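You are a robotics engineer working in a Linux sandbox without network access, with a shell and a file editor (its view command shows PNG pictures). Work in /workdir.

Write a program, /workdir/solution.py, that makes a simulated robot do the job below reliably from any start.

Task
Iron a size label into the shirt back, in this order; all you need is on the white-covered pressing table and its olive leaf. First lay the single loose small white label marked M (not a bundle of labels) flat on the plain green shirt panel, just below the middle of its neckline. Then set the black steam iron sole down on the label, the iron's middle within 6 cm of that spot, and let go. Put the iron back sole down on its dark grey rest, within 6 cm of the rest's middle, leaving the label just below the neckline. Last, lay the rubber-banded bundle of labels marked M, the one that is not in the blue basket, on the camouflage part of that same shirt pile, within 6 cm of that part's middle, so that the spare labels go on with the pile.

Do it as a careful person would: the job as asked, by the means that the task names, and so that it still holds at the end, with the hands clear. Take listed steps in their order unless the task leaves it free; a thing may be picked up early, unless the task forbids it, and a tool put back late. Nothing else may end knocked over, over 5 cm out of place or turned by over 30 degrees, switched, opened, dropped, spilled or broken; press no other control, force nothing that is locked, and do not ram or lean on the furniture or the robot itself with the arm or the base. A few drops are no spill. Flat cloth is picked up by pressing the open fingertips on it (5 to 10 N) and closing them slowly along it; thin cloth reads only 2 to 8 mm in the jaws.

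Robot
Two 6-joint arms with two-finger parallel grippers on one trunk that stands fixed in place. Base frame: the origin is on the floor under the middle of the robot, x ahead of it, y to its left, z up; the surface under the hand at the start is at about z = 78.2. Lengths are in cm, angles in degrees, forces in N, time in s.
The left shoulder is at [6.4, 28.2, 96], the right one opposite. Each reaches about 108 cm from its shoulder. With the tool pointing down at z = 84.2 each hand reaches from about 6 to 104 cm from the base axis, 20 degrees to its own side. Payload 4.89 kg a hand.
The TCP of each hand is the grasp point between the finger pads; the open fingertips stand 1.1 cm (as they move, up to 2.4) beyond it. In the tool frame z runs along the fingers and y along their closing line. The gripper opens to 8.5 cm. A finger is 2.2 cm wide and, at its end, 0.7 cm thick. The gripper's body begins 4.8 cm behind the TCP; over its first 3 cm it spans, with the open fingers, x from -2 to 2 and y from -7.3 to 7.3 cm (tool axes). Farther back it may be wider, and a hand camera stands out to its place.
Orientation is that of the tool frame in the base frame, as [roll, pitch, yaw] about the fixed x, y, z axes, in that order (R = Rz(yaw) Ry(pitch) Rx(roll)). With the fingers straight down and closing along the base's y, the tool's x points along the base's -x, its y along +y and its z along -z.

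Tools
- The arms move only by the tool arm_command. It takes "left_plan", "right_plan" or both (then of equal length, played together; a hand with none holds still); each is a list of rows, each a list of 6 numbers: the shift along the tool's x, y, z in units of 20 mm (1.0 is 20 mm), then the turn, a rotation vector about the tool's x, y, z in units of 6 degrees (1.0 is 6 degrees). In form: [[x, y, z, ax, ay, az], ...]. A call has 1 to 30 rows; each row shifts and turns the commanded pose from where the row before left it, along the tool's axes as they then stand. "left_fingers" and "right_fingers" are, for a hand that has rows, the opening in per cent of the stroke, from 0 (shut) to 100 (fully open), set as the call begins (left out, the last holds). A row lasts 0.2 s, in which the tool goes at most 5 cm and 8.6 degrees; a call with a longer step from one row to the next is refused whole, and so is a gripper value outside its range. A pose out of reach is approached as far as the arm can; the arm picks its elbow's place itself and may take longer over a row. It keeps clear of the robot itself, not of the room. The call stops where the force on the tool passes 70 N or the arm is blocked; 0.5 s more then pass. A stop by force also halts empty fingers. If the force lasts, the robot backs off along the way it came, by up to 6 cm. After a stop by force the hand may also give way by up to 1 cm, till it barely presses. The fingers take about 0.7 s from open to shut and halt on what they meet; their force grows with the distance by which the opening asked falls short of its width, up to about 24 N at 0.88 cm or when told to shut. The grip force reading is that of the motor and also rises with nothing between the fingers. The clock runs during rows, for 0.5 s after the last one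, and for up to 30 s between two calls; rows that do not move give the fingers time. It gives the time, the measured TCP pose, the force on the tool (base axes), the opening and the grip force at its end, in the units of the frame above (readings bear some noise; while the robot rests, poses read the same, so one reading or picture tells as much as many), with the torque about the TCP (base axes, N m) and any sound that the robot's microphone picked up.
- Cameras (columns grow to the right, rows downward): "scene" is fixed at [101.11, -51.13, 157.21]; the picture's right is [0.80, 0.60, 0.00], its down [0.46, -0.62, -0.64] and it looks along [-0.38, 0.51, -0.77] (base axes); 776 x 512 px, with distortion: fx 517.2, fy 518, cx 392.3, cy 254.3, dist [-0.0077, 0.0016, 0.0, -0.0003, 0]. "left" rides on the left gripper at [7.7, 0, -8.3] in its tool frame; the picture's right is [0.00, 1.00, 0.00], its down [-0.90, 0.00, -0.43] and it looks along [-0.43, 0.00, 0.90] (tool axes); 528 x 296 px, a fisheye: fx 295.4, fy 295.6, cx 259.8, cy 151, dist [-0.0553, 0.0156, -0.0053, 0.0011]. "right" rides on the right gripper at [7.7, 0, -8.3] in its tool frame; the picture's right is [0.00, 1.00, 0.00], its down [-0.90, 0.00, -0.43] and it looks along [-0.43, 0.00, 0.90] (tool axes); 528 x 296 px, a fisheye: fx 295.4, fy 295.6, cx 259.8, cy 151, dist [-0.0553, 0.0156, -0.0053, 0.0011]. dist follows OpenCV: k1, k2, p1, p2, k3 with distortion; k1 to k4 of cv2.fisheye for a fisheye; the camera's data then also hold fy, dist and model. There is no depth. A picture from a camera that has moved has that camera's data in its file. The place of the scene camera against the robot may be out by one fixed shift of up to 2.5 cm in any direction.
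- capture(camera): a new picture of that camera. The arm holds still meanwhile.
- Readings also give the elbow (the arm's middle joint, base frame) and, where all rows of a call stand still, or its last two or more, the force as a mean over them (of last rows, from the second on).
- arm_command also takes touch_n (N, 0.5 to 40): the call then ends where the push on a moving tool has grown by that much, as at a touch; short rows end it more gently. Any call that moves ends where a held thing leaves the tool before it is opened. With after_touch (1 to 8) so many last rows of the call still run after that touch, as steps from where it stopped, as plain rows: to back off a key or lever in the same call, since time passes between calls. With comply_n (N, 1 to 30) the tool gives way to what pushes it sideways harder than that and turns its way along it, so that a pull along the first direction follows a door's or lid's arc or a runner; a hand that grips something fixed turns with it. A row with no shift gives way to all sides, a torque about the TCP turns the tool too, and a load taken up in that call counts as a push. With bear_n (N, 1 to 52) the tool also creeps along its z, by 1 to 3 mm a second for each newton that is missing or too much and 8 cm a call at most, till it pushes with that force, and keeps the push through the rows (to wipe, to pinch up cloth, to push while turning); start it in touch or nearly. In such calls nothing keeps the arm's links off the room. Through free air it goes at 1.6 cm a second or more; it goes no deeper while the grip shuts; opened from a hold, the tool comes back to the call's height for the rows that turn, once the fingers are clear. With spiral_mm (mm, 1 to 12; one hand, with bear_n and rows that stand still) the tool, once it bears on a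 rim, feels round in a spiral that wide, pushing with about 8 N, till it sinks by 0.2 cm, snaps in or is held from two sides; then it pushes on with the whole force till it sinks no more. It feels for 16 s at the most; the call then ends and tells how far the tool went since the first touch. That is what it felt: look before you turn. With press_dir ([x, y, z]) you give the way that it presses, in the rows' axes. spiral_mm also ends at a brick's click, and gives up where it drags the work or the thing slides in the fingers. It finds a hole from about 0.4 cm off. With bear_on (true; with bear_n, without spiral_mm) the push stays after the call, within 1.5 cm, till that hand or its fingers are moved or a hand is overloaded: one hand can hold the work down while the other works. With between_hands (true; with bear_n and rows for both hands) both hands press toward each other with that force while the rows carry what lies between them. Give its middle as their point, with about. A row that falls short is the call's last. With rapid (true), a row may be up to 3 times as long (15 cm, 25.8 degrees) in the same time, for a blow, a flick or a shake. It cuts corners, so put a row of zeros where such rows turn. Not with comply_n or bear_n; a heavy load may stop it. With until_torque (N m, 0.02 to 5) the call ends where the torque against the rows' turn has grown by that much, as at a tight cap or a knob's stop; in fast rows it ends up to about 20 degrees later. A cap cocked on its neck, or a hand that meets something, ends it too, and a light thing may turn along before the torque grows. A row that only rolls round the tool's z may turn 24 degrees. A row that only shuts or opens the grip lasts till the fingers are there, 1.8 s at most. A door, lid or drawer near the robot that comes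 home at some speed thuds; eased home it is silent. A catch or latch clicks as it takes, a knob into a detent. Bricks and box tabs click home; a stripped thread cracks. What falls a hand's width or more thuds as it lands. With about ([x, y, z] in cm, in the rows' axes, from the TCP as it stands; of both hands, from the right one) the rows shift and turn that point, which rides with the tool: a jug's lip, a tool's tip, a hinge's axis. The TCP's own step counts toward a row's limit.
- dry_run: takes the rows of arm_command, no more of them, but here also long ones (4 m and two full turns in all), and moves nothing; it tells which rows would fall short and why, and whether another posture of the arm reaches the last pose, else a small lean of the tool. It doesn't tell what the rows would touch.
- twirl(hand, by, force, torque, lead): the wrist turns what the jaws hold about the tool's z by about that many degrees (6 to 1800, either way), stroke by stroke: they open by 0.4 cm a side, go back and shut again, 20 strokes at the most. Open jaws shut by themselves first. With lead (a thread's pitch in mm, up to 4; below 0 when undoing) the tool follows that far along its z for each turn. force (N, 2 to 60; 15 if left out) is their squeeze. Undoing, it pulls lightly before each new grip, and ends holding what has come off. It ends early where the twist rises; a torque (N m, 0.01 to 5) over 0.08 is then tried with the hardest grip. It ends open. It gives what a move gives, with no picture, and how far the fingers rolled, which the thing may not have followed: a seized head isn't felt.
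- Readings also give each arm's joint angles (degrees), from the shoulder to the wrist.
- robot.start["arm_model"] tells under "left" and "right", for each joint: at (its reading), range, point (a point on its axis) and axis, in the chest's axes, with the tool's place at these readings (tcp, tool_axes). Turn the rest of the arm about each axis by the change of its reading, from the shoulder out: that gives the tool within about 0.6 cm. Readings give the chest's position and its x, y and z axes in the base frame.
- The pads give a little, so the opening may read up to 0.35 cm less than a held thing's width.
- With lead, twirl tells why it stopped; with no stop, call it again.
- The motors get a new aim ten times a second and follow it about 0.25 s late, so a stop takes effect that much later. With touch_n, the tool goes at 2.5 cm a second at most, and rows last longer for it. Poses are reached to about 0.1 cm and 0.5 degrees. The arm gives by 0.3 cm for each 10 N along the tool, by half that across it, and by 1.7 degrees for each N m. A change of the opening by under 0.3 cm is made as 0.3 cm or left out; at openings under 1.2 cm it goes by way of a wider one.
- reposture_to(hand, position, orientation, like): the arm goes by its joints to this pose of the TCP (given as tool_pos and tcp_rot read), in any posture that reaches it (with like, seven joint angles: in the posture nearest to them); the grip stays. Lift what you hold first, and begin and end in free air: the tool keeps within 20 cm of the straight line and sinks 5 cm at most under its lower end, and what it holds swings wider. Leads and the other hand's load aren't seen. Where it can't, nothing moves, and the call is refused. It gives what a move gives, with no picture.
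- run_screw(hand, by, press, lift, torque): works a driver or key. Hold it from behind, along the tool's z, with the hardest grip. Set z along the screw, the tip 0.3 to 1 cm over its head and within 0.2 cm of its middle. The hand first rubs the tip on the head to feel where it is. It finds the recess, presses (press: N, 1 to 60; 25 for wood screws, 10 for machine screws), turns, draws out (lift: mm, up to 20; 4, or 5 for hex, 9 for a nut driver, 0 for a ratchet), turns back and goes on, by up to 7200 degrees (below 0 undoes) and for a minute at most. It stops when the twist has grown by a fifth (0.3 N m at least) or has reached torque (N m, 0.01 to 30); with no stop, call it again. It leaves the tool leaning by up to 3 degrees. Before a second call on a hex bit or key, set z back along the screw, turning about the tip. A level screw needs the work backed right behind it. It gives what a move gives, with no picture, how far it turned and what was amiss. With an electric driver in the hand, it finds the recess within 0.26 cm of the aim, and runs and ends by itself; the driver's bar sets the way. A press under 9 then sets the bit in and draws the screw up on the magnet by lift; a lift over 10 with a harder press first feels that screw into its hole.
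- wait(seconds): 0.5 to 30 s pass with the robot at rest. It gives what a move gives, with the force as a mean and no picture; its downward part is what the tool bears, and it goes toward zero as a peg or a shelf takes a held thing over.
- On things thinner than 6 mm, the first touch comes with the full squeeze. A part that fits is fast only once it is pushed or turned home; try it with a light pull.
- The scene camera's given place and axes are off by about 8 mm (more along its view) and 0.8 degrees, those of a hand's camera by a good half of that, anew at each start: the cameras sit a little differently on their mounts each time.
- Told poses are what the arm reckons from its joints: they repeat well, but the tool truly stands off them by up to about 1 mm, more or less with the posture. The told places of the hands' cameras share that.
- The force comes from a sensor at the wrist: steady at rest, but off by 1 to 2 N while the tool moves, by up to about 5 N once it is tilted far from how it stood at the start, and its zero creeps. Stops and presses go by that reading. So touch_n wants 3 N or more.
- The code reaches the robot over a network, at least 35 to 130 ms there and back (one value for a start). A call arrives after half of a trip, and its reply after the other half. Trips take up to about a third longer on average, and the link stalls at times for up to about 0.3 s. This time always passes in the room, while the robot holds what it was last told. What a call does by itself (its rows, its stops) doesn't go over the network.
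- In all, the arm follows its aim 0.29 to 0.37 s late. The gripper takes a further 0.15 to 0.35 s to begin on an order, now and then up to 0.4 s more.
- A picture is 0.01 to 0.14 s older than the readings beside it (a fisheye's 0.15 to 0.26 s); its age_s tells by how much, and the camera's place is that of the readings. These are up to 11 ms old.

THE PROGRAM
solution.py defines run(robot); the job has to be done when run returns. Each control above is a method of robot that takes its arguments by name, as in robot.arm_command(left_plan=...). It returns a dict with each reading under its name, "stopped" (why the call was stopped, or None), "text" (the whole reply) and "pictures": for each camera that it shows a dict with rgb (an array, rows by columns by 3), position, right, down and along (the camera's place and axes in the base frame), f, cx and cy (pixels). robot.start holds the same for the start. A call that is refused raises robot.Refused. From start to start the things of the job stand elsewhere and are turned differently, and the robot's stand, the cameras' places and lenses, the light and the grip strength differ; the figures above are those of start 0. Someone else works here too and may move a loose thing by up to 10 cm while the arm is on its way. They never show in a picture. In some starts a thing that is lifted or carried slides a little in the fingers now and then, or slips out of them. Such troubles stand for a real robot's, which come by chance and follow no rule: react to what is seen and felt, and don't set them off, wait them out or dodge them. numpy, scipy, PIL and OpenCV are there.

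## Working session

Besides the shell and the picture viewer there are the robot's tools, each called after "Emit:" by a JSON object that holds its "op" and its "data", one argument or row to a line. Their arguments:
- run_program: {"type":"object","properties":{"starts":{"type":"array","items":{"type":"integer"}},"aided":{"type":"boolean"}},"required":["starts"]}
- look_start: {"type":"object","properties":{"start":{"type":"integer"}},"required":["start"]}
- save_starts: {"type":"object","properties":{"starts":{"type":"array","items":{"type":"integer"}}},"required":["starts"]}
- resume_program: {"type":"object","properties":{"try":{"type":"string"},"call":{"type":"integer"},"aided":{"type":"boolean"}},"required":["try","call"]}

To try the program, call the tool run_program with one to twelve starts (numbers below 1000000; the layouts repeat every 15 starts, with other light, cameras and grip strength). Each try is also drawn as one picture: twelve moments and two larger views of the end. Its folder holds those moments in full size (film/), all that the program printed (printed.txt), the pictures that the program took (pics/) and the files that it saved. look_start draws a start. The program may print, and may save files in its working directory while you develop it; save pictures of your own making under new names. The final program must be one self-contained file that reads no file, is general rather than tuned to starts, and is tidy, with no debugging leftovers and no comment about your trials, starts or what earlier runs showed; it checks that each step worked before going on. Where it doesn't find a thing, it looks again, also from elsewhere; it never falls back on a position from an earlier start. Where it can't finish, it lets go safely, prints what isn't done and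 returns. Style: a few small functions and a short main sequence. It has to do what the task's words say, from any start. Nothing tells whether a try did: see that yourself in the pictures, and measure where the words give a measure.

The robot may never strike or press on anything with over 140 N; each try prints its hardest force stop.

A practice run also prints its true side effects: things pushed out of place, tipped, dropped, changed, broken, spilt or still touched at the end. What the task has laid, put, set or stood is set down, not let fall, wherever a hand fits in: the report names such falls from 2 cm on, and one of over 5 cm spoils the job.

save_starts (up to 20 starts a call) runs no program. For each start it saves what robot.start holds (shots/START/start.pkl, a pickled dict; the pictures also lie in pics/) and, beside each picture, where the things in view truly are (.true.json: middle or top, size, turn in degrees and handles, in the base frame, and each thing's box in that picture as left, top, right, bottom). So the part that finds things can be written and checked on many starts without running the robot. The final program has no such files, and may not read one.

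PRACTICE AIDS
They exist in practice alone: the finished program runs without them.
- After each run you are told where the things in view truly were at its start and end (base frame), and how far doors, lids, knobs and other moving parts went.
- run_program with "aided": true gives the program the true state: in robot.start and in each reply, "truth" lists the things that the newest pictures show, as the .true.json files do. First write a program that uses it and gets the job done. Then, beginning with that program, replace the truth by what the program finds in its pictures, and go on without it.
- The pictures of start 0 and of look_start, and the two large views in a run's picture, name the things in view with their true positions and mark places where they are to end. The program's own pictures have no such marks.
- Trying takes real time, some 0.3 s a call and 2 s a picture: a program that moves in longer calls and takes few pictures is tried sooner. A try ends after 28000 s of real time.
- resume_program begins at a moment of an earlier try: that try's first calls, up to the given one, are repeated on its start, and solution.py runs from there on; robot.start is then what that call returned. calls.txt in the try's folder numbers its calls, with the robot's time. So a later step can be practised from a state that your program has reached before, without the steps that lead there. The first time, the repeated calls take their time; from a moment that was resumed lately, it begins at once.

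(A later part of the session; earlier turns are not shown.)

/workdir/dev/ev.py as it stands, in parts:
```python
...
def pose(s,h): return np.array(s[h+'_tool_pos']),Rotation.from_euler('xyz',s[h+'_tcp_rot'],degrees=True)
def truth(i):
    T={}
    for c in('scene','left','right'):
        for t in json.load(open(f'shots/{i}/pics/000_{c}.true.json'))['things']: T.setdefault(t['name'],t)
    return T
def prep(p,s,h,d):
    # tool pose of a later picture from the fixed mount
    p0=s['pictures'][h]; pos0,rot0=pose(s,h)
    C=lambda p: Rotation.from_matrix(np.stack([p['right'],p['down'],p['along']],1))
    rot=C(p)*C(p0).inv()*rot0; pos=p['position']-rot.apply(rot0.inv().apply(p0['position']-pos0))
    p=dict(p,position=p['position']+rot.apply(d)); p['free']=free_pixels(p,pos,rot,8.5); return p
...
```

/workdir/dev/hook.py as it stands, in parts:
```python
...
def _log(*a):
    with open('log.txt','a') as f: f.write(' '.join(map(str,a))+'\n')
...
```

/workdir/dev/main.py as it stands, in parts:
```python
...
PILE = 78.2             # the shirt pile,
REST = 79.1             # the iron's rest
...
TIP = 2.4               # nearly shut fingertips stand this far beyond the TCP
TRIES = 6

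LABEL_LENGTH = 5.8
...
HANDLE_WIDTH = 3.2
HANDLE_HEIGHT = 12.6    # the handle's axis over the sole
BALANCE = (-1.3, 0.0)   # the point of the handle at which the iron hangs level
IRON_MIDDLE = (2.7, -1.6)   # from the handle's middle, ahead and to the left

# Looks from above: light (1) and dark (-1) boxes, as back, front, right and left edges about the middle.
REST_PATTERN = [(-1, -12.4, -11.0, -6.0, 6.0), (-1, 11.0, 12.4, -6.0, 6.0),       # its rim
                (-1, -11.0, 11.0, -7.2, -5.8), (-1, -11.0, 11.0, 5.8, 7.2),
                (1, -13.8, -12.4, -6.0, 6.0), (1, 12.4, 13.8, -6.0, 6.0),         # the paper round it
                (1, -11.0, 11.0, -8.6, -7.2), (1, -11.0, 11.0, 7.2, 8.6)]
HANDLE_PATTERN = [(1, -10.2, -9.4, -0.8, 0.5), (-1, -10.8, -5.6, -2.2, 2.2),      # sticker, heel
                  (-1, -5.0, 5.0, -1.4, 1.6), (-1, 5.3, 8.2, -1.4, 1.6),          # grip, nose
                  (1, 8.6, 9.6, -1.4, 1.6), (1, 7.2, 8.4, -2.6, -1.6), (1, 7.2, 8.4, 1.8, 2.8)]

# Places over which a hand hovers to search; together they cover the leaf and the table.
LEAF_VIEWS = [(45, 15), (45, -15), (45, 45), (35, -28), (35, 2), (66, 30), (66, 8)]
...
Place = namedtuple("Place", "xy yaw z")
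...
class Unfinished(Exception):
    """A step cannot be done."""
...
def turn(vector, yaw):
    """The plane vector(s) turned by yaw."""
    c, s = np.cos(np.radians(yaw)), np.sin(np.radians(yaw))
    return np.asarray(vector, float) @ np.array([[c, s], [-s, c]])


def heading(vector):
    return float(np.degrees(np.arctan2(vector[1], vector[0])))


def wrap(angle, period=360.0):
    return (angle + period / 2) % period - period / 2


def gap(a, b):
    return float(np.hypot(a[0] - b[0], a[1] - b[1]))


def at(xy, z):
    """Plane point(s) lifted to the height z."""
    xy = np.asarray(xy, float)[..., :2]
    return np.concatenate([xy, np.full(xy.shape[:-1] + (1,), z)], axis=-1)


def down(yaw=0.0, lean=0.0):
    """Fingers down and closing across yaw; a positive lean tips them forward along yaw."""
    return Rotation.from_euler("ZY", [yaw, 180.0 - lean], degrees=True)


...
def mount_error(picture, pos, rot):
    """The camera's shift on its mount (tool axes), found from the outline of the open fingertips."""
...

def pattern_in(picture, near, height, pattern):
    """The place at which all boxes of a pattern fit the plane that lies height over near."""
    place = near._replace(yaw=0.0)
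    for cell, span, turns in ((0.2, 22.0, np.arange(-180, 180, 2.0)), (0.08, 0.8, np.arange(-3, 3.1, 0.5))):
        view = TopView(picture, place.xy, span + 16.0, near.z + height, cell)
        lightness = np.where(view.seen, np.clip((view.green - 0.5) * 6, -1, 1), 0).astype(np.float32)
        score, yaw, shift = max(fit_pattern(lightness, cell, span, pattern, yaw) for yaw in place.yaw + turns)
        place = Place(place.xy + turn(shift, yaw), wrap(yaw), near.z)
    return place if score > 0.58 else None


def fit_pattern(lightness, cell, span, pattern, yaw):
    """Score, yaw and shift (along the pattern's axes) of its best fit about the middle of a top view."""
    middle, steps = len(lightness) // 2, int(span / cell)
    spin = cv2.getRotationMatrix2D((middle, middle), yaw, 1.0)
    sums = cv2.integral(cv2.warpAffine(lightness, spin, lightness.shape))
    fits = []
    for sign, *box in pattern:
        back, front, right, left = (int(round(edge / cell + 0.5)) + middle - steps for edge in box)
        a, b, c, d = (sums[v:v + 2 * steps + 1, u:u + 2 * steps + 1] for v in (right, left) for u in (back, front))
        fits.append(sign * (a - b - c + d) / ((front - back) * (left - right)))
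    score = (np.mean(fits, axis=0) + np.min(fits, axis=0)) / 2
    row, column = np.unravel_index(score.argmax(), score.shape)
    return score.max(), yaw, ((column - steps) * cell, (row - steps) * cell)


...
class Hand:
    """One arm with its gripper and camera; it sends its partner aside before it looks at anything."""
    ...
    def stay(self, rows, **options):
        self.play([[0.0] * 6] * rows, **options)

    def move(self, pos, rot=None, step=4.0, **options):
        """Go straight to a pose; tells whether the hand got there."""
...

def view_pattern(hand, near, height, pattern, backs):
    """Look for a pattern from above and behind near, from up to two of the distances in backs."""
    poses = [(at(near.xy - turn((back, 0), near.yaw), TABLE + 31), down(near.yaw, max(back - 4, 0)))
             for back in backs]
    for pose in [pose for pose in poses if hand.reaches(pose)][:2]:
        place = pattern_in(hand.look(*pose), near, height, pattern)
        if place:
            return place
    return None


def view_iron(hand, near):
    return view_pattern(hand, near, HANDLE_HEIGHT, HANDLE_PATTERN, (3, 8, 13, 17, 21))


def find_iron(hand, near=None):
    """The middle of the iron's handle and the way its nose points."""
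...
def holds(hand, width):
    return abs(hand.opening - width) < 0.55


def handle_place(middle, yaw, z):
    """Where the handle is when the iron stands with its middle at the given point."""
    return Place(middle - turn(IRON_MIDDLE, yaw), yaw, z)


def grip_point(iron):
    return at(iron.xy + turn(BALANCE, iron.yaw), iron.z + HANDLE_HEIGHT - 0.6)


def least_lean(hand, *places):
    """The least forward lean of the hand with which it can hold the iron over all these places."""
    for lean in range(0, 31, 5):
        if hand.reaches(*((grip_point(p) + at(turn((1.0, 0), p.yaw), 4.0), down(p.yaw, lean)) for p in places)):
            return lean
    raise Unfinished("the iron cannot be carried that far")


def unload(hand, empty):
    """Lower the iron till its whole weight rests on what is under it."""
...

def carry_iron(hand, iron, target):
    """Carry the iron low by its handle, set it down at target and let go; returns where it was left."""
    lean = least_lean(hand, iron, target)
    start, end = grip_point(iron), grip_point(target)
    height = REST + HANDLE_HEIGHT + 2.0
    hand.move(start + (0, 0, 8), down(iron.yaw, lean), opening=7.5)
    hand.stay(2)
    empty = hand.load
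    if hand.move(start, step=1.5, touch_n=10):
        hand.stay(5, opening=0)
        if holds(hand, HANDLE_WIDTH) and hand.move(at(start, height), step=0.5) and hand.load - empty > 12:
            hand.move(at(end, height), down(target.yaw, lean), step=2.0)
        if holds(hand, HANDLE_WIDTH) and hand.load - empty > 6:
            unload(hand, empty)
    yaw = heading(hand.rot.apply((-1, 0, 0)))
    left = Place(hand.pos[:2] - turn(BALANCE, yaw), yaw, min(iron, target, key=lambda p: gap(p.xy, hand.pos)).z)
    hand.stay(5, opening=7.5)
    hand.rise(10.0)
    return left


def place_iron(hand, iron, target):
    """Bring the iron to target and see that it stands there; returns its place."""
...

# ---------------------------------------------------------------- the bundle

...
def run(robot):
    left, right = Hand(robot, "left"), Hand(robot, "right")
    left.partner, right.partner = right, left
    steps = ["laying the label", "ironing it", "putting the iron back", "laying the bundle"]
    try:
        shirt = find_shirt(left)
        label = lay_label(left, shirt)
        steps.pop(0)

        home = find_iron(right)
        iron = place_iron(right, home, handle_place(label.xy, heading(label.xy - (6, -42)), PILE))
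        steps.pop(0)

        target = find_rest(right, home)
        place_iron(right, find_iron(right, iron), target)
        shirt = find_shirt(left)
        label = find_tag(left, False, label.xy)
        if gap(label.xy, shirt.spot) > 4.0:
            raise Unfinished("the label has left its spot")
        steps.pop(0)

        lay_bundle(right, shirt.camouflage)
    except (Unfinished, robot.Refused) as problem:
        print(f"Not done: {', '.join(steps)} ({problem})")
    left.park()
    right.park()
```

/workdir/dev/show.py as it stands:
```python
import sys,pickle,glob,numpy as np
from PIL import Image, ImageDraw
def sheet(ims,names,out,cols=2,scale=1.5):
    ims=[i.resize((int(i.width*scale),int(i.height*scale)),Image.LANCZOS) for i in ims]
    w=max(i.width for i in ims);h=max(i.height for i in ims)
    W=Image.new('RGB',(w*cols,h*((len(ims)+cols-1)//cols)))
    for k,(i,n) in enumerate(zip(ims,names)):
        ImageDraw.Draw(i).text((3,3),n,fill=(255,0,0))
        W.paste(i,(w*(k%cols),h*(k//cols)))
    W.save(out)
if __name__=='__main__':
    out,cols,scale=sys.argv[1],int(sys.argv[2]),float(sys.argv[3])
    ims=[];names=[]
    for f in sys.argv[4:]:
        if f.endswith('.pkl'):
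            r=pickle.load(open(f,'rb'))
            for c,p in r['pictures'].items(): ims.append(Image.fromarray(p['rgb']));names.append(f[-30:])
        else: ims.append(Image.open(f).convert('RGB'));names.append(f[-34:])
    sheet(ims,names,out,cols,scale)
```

View /workdir/pics/s.png

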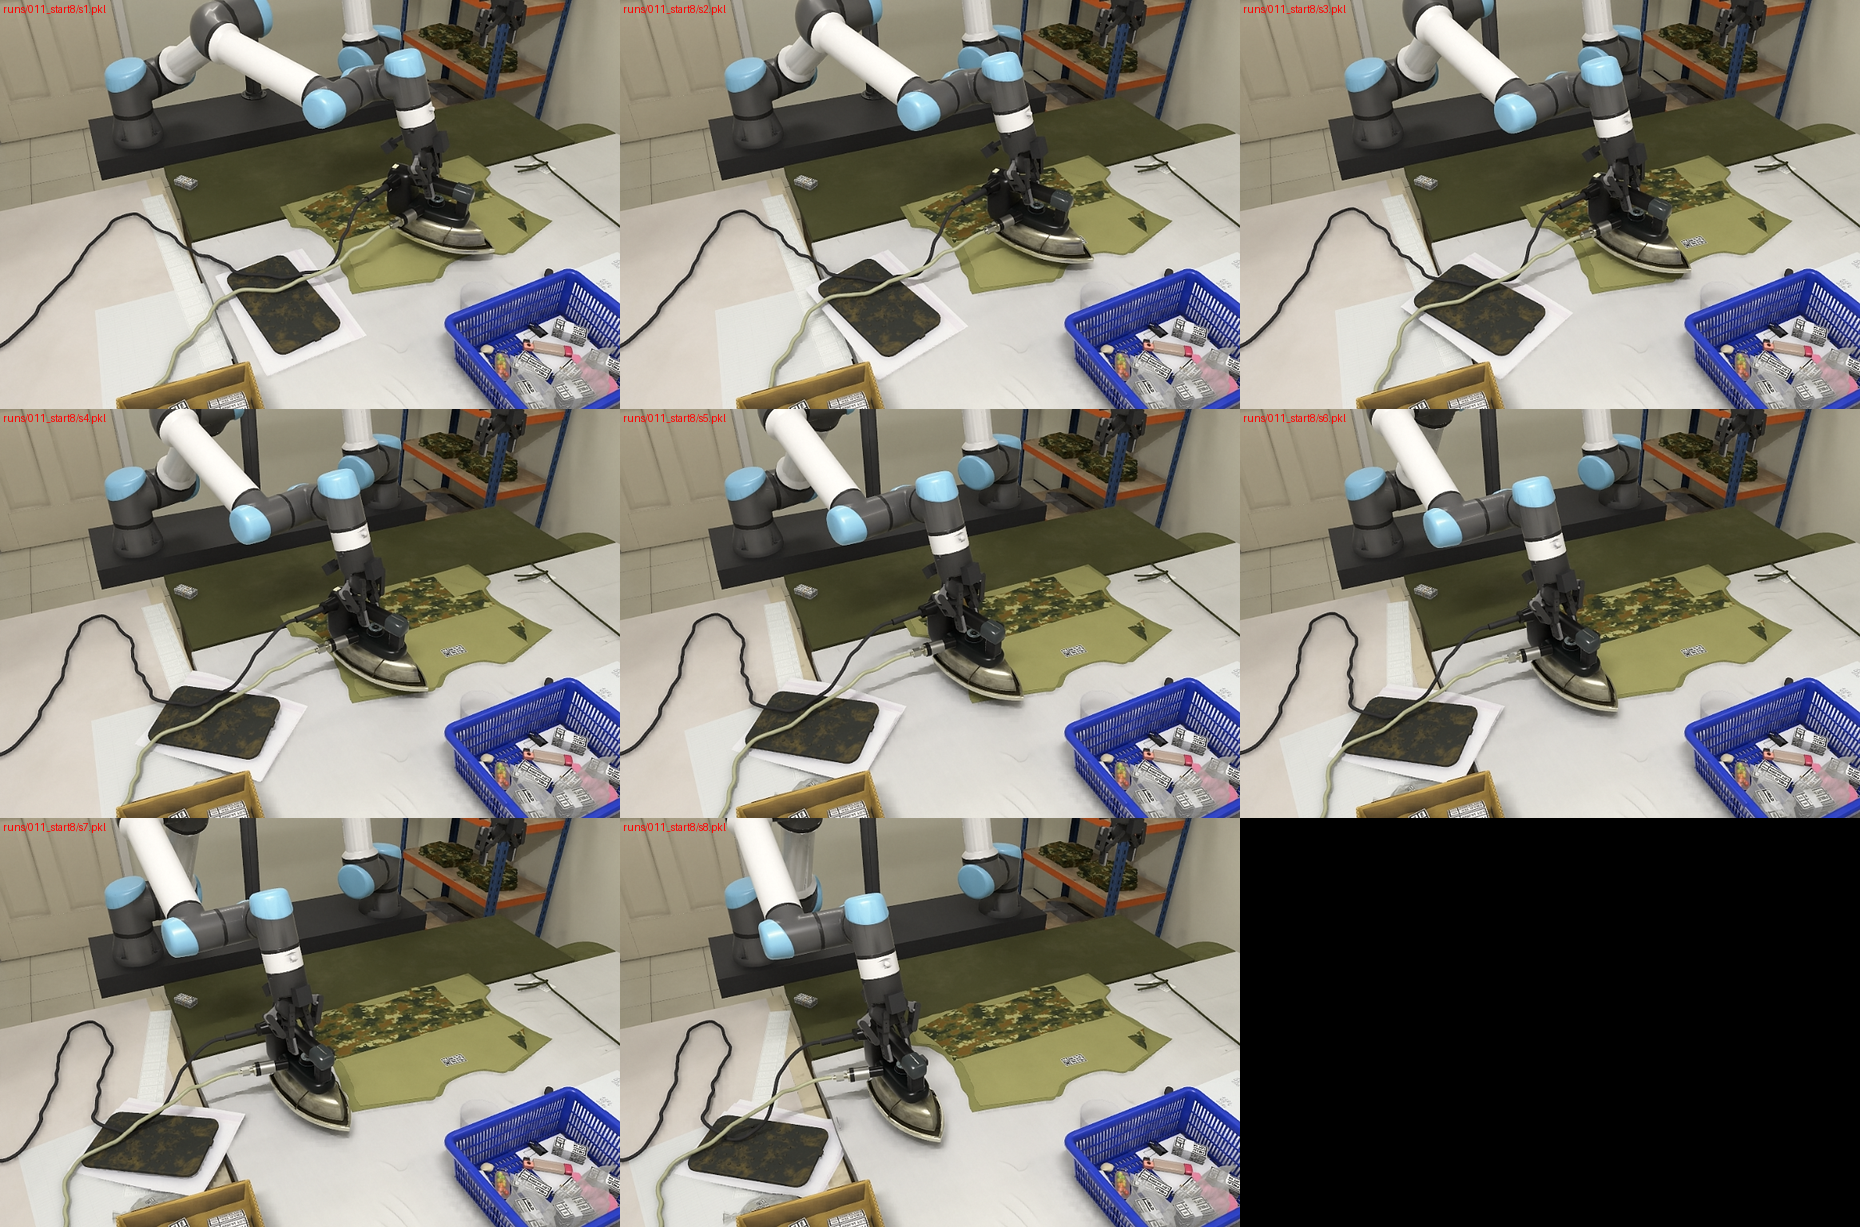

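```bash
cd /workdir; cat > dev/x1.py <<'E'

def _tr(r,name):
    t=r.get('truth',[]); t=t.get('things',[]) if isinstance(t,dict) else t
    return [x for x in t if x['name']==name]
def snap(robot,n):
    r=robot.capture(camera='scene'); _pk.dump(r,open(n+'.pkl','wb'))
    _log('##',n,[(t['centre'],t['yaw']) for t in _tr(r,'iron rest')],[t['centre'] for t in _tr(r,'uncut label strip')])
def run(robot):
    h=Hand(robot,'right'); R=np.array([86.6,-25.6])
    for i,(d,y) in enumerate([((-14,41),19),((-22,38),0),((-22,27),0),((-22,16),0),((-22,5),0),((-4.5,1.1),8.5)]):
        h.move(at(R+d,93.7),down(y,20),step=2); snap(robot,'s%d'%i)
E
cat dev/main.py dev/hook.py dev/x1.py > solution.py
```

```text
(no output)
```

Emit:
{"op": "resume_program", "data": {
  "try": "010_start8",
  "call": 109,
  "aided": true
}}

```text
start 8: the program ran to its end; ended at 137 s after 12 calls; force stops 0; side effects: iron is still touched; picture: runs/012_start8/film.png
truly, at the start (base frame, cm): size label middle [43.0, 5.0, 78.0], its own corners [[40.0, 6.2, 78.0], [43.9, 1.9, 78.0], [46.0, 3.8, 78.0], [42.1, 8.1, 78.0]], 100% lying open; panel neck area top [85.0, 16.3, 78.0], turned -90.0 degrees; steam iron middle [86.2, -26.0, 86.3], turned 17.0 degrees; pressing table top [101.0, 30.0, 78.0], turned -90.0 degrees; iron rest middle [86.6, -25.6, 78.6], turned -82.0 degrees; rubber-banded label bundle middle [35.3, -34.1, 78.8], turned 37.0 degrees; shirt back panel middle [72.7, 17.7, 78.0], its own corners [[52.9, 46.2, 78.0], [55.4, -12.3, 78.0], [90.4, -8.6, 78.0], [87.6, 46.3, 78.0]], 100% lying open; shirt back panel middle [72.3, 16.8, 78.2], its own corners [[53.4, 44.3, 78.2], [54.9, -11.2, 78.2], [89.6, -8.8, 78.2], [82.6, 36.3, 78.3]], 100% lying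 open; shirt back panel middle [72.9, 16.1, 78.1], its own corners [[54.2, 45.6, 78.1], [55.1, -14.2, 78.0], [90.5, -11.1, 78.0], [88.1, 44.2, 78.1]], 100% lying open; shirt back panel middle [64.0, 15.9, 78.3], its own corners [[54.4, 44.8, 78.3], [55.0, -12.5, 78.2], [58.8, -10.6, 78.4], [66.1, 32.0, 78.5]], 57% lying open; iron heat dial middle [83.7, -22.6, 87.1], turned to 180.0 degrees (shut 0.0, open 240.0); steam button middle [88.5, -19.6, 91.8], slid to -0.0 (shut 0.0, open 0.4); uncut label strip middle [61.6, -45.8, 75.0], its own corners [[31.5, -38.5, 75.0], [30.7, -44.3, 75.0], [91.7, -53.1, 75.0], [92.5, -47.3, 75.0]], 100% lying open; looped cloth scrap middle [66.0, 58.7, 78.5]; eraser middle [102.5, 31.2, 78.6], turned -52.0 degrees; bundle ticket middle [66.6, 61.9, 78.0], its own corners [[63.1, 63.5, 78.0], [64.1, 59.0, 78.0], [70.1, 60.4, 78.0], [69.1, 64.9, 78.0]], 100% lying open
truly, at the end (base frame, cm): size label middle [84.9, 18.6, 78.3], its own corners [[83.6, 21.5, 78.3], [83.3, 15.8, 78.3], [86.1, 15.6, 78.3], [86.4, 21.4, 78.3]], 100% lying open; panel neck area top [85.0, 16.3, 78.0], turned -90.0 degrees; steam iron middle [85.9, -27.1, 88.4], turned 9.0 degrees; pressing table top [101.0, 30.0, 78.0], turned -90.0 degrees; iron rest middle [86.6, -25.6, 78.7], turned -82.0 degrees; rubber-banded label bundle middle [35.3, -34.1, 78.8], turned 37.0 degrees; iron heat dial middle [83.8, -23.3, 89.3], turned to 180.0 degrees (shut 0.0, open 240.0); steam button middle [88.6, -21.3, 94.4], slid to -0.0 (shut 0.0, open 0.4); loose paper leaf middle [87.6, -25.3, 78.0], its own corners [[72.3, -16.4, 78.1], [73.8, -36.4, 78.0], [102.9, -34.2, 78.0], [101.4, -14.3, 78.0]], 100% lying open; loose paper leaf middle [87.6, -25.9, 78.1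], its own corners [[72.6, -17.2, 78.1], [73.4, -35.9, 78.0], [102.6, -34.7, 78.1], [101.8, -15.9, 78.1]], 100% lying open; loose paper leaf middle [87.6, -24.8, 78.0], its own corners [[72.4, -15.1, 78.0], [73.6, -36.1, 78.0], [102.8, -34.5, 78.0], [101.6, -13.5, 78.0]], 100% lying open; loose paper leaf middle [87.6, -26.5, 78.1], its own corners [[72.4, -18.7, 78.1], [73.6, -36.3, 78.1], [102.7, -34.3, 78.1], [101.6, -16.8, 78.1]], 100% lying open; knotted offcut bag middle [100.5, -43.5, 76.3]; uncut label strip middle [63.4, -42.5, 75.0], its own corners [[32.5, -40.5, 75.0], [32.7, -46.3, 75.0], [94.3, -44.5, 75.0], [94.1, -38.7, 75.0]], 100% lying open; output sheet middle [87.4, -50.8, 75.0], its own corners [[71.4, -38.1, 75.0], [70.4, -62.1, 75.0], [103.4, -63.5, 75.0], [104.4, -39.5, 75.0]], 100% lying open; looped cloth scrap middle [66.0, 58.7, 78.5]
truly, parts that move: iron heat dial turns from 0 (shut) to 240 (open) degrees: 180 at the start, 180 to 180 on the way, 180 at the end; steam button slides from 0 (shut) to 4 (open) mm: -0 at the start, -0 to -0 on the way, -0 at the end; binder clip handle turns from 0 (shut) to 36 (open) degrees: -0 at the start, -0 to -0 on the way, -0 at the end
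```

```bash
cd /workdir; d=$(ls -d runs/* | tail -1); cut -c1-150 $d/log.txt; python dev/show.py pics/s.png 3 0.7 $d/s[0-9].pkl
```

```text
127.0 r 5 None {} [72.55, 15.38, 93.72] [-179.9, 20.1, -160.1] F [1.2, 0.1, -20.2] T [-0.03, 0.15, 0.18] w 3.19 31.9  
## s0 [([86.6, -25.6, 78.7], -82.0)] []
128.8 r 5 None {} [64.6, 12.46, 93.71] [180.0, 20.1, 180.0] F [1.2, 0.1, -20.9] T [0.03, -0.02, 0.16] w 3.19 32.2  
## s1 [([86.6, -25.6, 78.7], -82.0)] []
130.7 r 6 None {} [64.46, 1.48, 93.73] [-179.7, 19.9, 179.5] F [1.6, 0.8, -20.5] T [-0.02, 0.21, 0.08] w 3.19 31.9  
## s2 [([86.6, -25.6, 78.7], -82.0)] []
132.7 r 6 None {} [64.68, -9.64, 93.68] [179.8, 20.0, 179.7] F [0.4, 1.0, -20.1] T [-0.05, 0.12, 0.05] w 3.19 31.7  
## s3 [([86.6, -25.6, 78.7], -82.0)] []
134.8 r 6 None {} [64.6, -20.58, 93.66] [-179.9, 20.2, -179.9] F [0.2, 0.4, -20.7] T [0.08, 0.04, 0.09] w 3.19 31.7  
## s4 [([86.6, -25.6, 78.7], -82.0)] [[63.4, -42.5, 75.0]]
137.4 r 9 None {} [82.14, -24.47, 93.67] [179.9, 19.7, -171.4] F [0.0, 0.4, -20.1] T [-0.01, 0.26, -0.12] w 3.19 31.6  
## s5 [([86.6, -25.6, 78.7], -82.0)] [[63.4, -42.5, 75.0]]
```

View /workdir/pics/s.png

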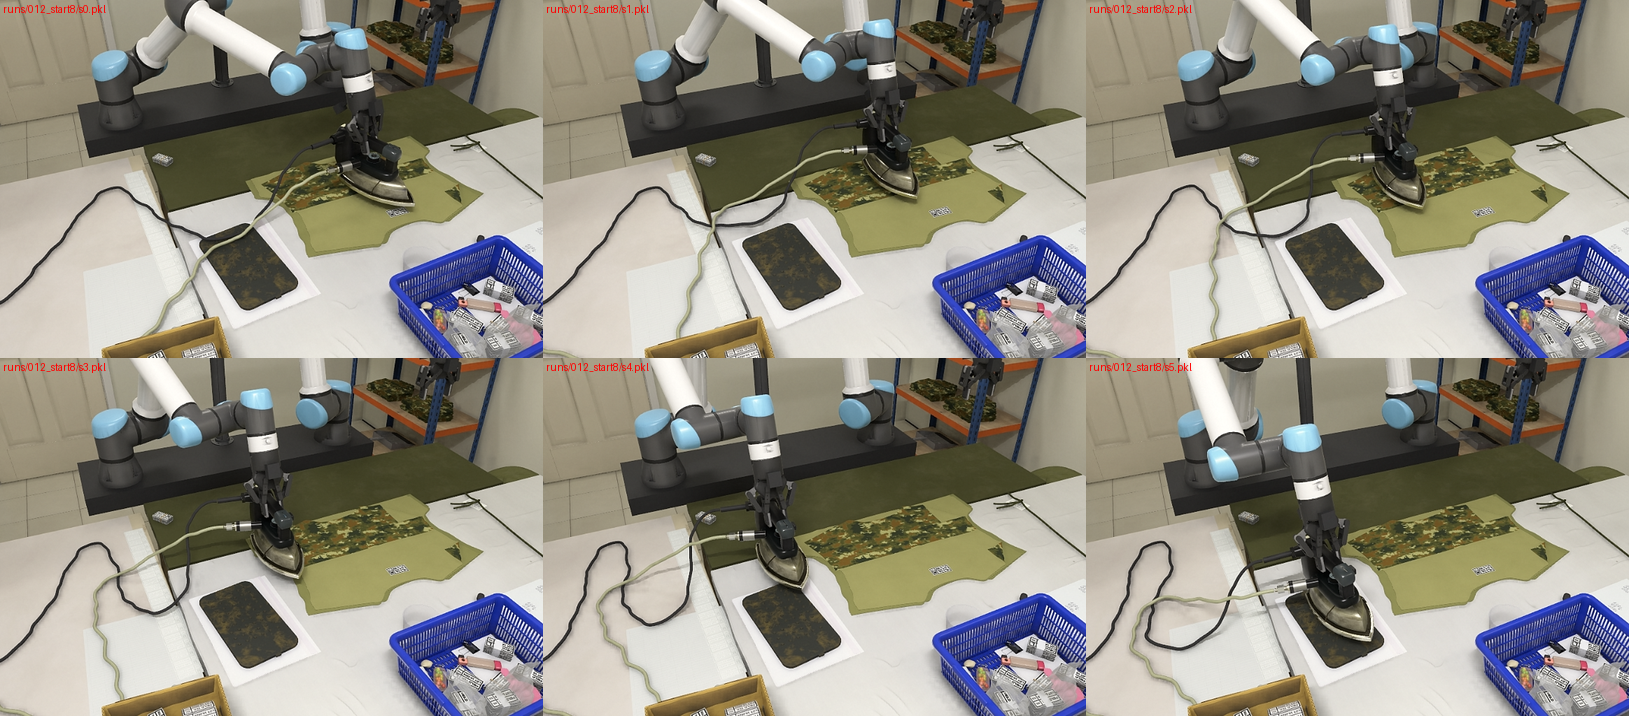

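```bash
cd /workdir; python - <<'E'
s=open('dev/main.py').read()
i=s.index('REST_PATTERN = '); j=s.index('HANDLE_PATTERN = ')
s=s[:i]+'''REST_PATTERN = [(-1, -12.4, -11.0, -6.0, 6.0), (-1, 11.0, 12.4, -6.0, 6.0),       # its rim
                (-1, -11.0, 11.0, -7.2, -5.8), (-1, -11.0, 11.0, 5.8, 7.2),
                (1, 12.4, 13.8, -6.5, 0.0), (1, -4.0, 11.0, -8.6, -7.2)]          # paper that no iron hides
'''+s[j:]
s=s.replace('''IRON_MIDDLE = (2.7, -1.6)   # from the handle's middle, ahead and to the left
''','''IRON_MIDDLE = (2.7, -1.6)   # from the handle's middle, ahead and to the left
DETOUR = 18.0           # the iron returns this far behind its place on the rest
''')
i=s.index('def carry_iron('); j=s.index('# ---------------------------------------------------------------- the bundle')
s=s[:i]+'''def way_to(iron, target):
    """The places that the iron passes. Its stiff leads lie across the empty rest and would shove it
    along, so on the way back the iron first draws them off behind it."""
    across = turn(iron.xy - target.xy, -target.yaw)[1]
    if target.z < REST or across < 14.0:
        return [target]
    return [*(Place(target.xy + turn((-DETOUR, side), target.yaw), target.yaw - 10, REST)
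              for side in (across - 7.0, 0.0)), target]


def carry_iron(hand, iron, target):
    """Carry the iron low by its handle, set it down at target and let go; returns where it was left."""
    lean = least_lean(hand, iron, target)
    grip, rot = grip_point(iron), down(iron.yaw, lean)
    hand.move(grip - rot.apply((0, 0, 8)), rot, opening=7.5)
    hand.stay(2)
    empty = hand.load
    if hand.move(grip, step=1.5, touch_n=10):
        hand.stay(5, opening=0)
        height = REST + HANDLE_HEIGHT + 2.0
        if holds(hand, HANDLE_WIDTH) and hand.move(at(grip, height), step=0.5):
            for place in way_to(iron, target):
                if hand.load - empty < 12 or not hand.move(at(grip_point(place), height), down(place.yaw, lean), 2.0):
                    break
        if holds(hand, HANDLE_WIDTH) and hand.load - empty > 6:
            unload(hand, empty)
    yaw = heading(hand.rot.apply((-1, 0, 0)))
    left = Place(hand.pos[:2] - turn(BALANCE, yaw), yaw, min(iron, target, key=lambda p: gap(p.xy, hand.pos)).z)
    hand.stay(5, opening=7.5)
    hand.move(hand.pos - hand.rot.apply((0, 0, 10)))
    return left


def iron_label(hand, iron, label):
    """Stand the iron on the label, pointing away from the arm's shoulder, and see that it is there."""
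    target = handle_place(label.xy, heading(label.xy - RIGHT_ARM_BASE), PILE)
    for _ in range(TRIES):
        iron = find_iron(hand, carry_iron(hand, iron, target))
        if gap(iron.xy, target.xy) < 2.2:
            return iron
    raise Unfinished("the iron does not stand on the label")


def find_rest(hand, near):
    """The middle of the rest, empty or under the iron, or None."""
    for yaw in (0.0, 25.0, -25.0):
        rest = view_pattern(hand, near._replace(yaw=yaw), 0.0, REST_PATTERN, (13, 8, 18))
        if rest:
            return rest._replace(yaw=near.yaw + wrap(rest.yaw - near.yaw, 180))
    return None


def put_iron_back(hand, iron, home):
    """Stand the iron on the rest that it left from home, and see that it is there."""
    rest = home._replace(xy=middle_of(home))
    rest = find_rest(hand, rest) or rest
    iron = find_iron(hand, iron)
    for _ in range(TRIES):
        left = carry_iron(hand, iron, handle_place(rest.xy, rest.yaw, REST))
        rest = find_rest(hand, rest)
        if not rest:
            break
        iron = find_iron(hand, left)
        if gap(middle_of(iron), rest.xy) < 2.8:
            return
    raise Unfinished("the iron is not seen on its rest")


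'''+s[j:]
s=s.replace('''def grip_point(iron):''','''def middle_of(iron):
    return iron.xy + turn(IRON_MIDDLE, iron.yaw)


def grip_point(iron):''')
s=s.replace('''TRIES = 6
''','''RIGHT_ARM_BASE = (6.0, -42.0)
TRIES = 6
''')
s=s.replace('''        iron = place_iron(right, home, handle_place(label.xy, heading(label.xy - (6, -42)), PILE))
''','''        iron = iron_label(right, home, label)
''')
s=s.replace('''        target = find_rest(right, home)
        place_iron(right, find_iron(right, iron), target)
''','''        put_iron_back(right, iron, home)
''')
open('dev/main.py','w').write(s)
E
cat > dev/d4.py <<'E'
import sys; sys.path.insert(0,'dev')
from ev import *
import main as M
sc=[]
f=M.fit_pattern
def g(l,c,*a):
    r=f(l,c,*a)
    if c<.1: sc.append(r[0])
    return r
M.fit_pattern=g
def run(p,r,name):
    sc.clear(); a=M.pattern_in(p,M.Place(r+[1,2],0,79.1),0,M.REST_PATTERN); print(name,a and (a.xy-r,a.yaw-8),round(max(sc),2))
for i in (8,21,33,35,37):
    s=pickle.load(open(f'shots/{i}/start.pkl','rb')); T=truth(i)
    d={h:mount_error(s['pictures'][h],*pose(s,h)) for h in('left','right')}
    def P(n):
        r=pickle.load(open(f'runs/009_start{i}/{n}.pkl','rb')); h,p=list(r['pictures'].items())[0]; return prep(p,s,h,d[h])
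    r=np.array(T['iron rest']['centre'][:2])
    for n in('iron0','iron1'): run(P(n),r,f'{i}{n}')
for n in('06','07','09','11'): run(pickle.load(open(f'runs/010_start8/v{n}.pkl','rb'))['pictures']['right'],np.array([86.6,-25.6]),n)
E
python dev/d4.py
```

```text
8iron0 (array([-1.08,  0.42]), np.float64(-1.0)) 0.61
8iron1 (array([-0.2 ,  0.21]), np.float64(0.5)) 0.76
21iron0 (array([-1.05, -0.35]), np.float64(1.0)) 0.61
21iron1 (array([-0.47, -0.01]), np.float64(0.5)) 0.67
33iron0 (array([-0.05, -0.05]), np.float64(-2.0)) 0.63
33iron1 (array([ 0.24,  0.2 ]), np.float64(-2.0)) 0.72
35iron0 (array([-0.64, -0.41]), np.float64(0.5)) 0.74
35iron1 (array([ 0.2 ,  0.03]), np.float64(-1.0)) 0.72
37iron0 (array([ 0.05, -0.44]), np.float64(-0.5)) 0.73
37iron1 (array([ 0.25, -0.05]), np.float64(-1.0)) 0.78
06 None 0.53
07 (array([-0.37,  0.2 ]), np.float64(0.0)) 0.71
09 (array([-0.6 ,  0.16]), np.float64(-179.5)) 0.85
11 None 0.19
```

```bash
cd /workdir; python - <<'E'
s=open('dev/main.py').read()
i=s.index('# Looks from above'); j=s.index('# Places over which')
s=s[:i]+'''# Looks from above: light (1) and dark (-1) boxes, as back, front, right and left edges about the middle;
# they lie so high over what the thing stands on, and must fit with the least score given (1 is perfect).
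Pattern = namedtuple("Pattern", "height least boxes")
REST_PATTERN = Pattern(0.0, 0.5, [
    (-1, -12.4, -11.0, -6.0, 6.0), (-1, 11.0, 12.4, -6.0, 6.0),     # its rim
    (-1, -11.0, 11.0, -7.2, -5.8), (-1, -11.0, 11.0, 5.8, 7.2),
    (1, 12.4, 13.8, -6.5, 0.0), (1, -4.0, 11.0, -8.6, -7.2)])       # paper that the iron does not hide
IRON_PATTERN = Pattern(HANDLE_HEIGHT, 0.58, [
    (1, -10.2, -9.4, -0.8, 0.5), (-1, -10.8, -5.6, -2.2, 2.2),      # the heel with its sticker
    (-1, -5.0, 5.0, -1.4, 1.6), (-1, 5.3, 8.2, -1.4, 1.6),          # the handle and its nose
    (1, 8.6, 9.6, -1.4, 1.6), (1, 7.2, 8.4, -2.6, -1.6), (1, 7.2, 8.4, 1.8, 2.8)])

'''+s[j:]
s=s.replace('''def pattern_in(picture, near, height, pattern):
    """The place at which all boxes of a pattern fit the plane that lies height over near."""''','''def pattern_in(picture, near, pattern):
    """The place about near at which all boxes of a pattern fit, or None."""''')
s=s.replace("near.z + height, cell)","near.z + pattern.height, cell)")
s=s.replace("if score > 0.58 else","if score > pattern.least else")
s=s.replace("for sign, *box in pattern:","for sign, *box in pattern.boxes:")
s=s.replace("def view_pattern(hand, near, height, pattern, backs):","def view_pattern(hand, near, pattern, backs):")
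s=s.replace("near, height, pattern)\n        if place","near, pattern)\n        if place")
s=s.replace("view_pattern(hand, near, HANDLE_HEIGHT, HANDLE_PATTERN, (3, 8, 13, 17, 21))","view_pattern(hand, near, IRON_PATTERN, (3, 8, 13, 17, 21))")
s=s.replace("near._replace(yaw=yaw), 0.0, REST_PATTERN, (13, 8, 18))","near._replace(yaw=near.yaw + yaw), REST_PATTERN, (6, 11, 16))")
open('dev/main.py','w').write(s)
E
cat dev/main.py dev/hook.py > solution.py; python -c "import solution"
cat > dev/rep.py <<'E'
import sys,glob,re
for d in sys.argv[1:]:
    print('==',d,open(d+'/printed.txt').read()[-300:])
    for l in open(d+'/log.txt'):
        l=l.strip()
        if l.startswith('## look') or 'mount' in l: continue
        if l.startswith('##'):
            l=re.sub(r'np.float64|array|xy=|yaw=|length=|width=|banded=|[()\[\]]|Place|Tag|Shirt|camouflage=|spot=','',l[3:])
            l=re.sub(r'(\d+\.\d)\d+(e-\d+)?',r'\1',l); l=re.sub(r'[ ,]+',' ',l)
            print(l.replace('pattern_in','pat').replace('tags_in','tag'),end=' | ')
        elif ('stopped' in l and 'as much as was asked' not in l) or "['" in l:
            print('\n  !!',l[:16],l[l.index(' w '):][:220])
    print()
E
```

```text
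(no output)
```

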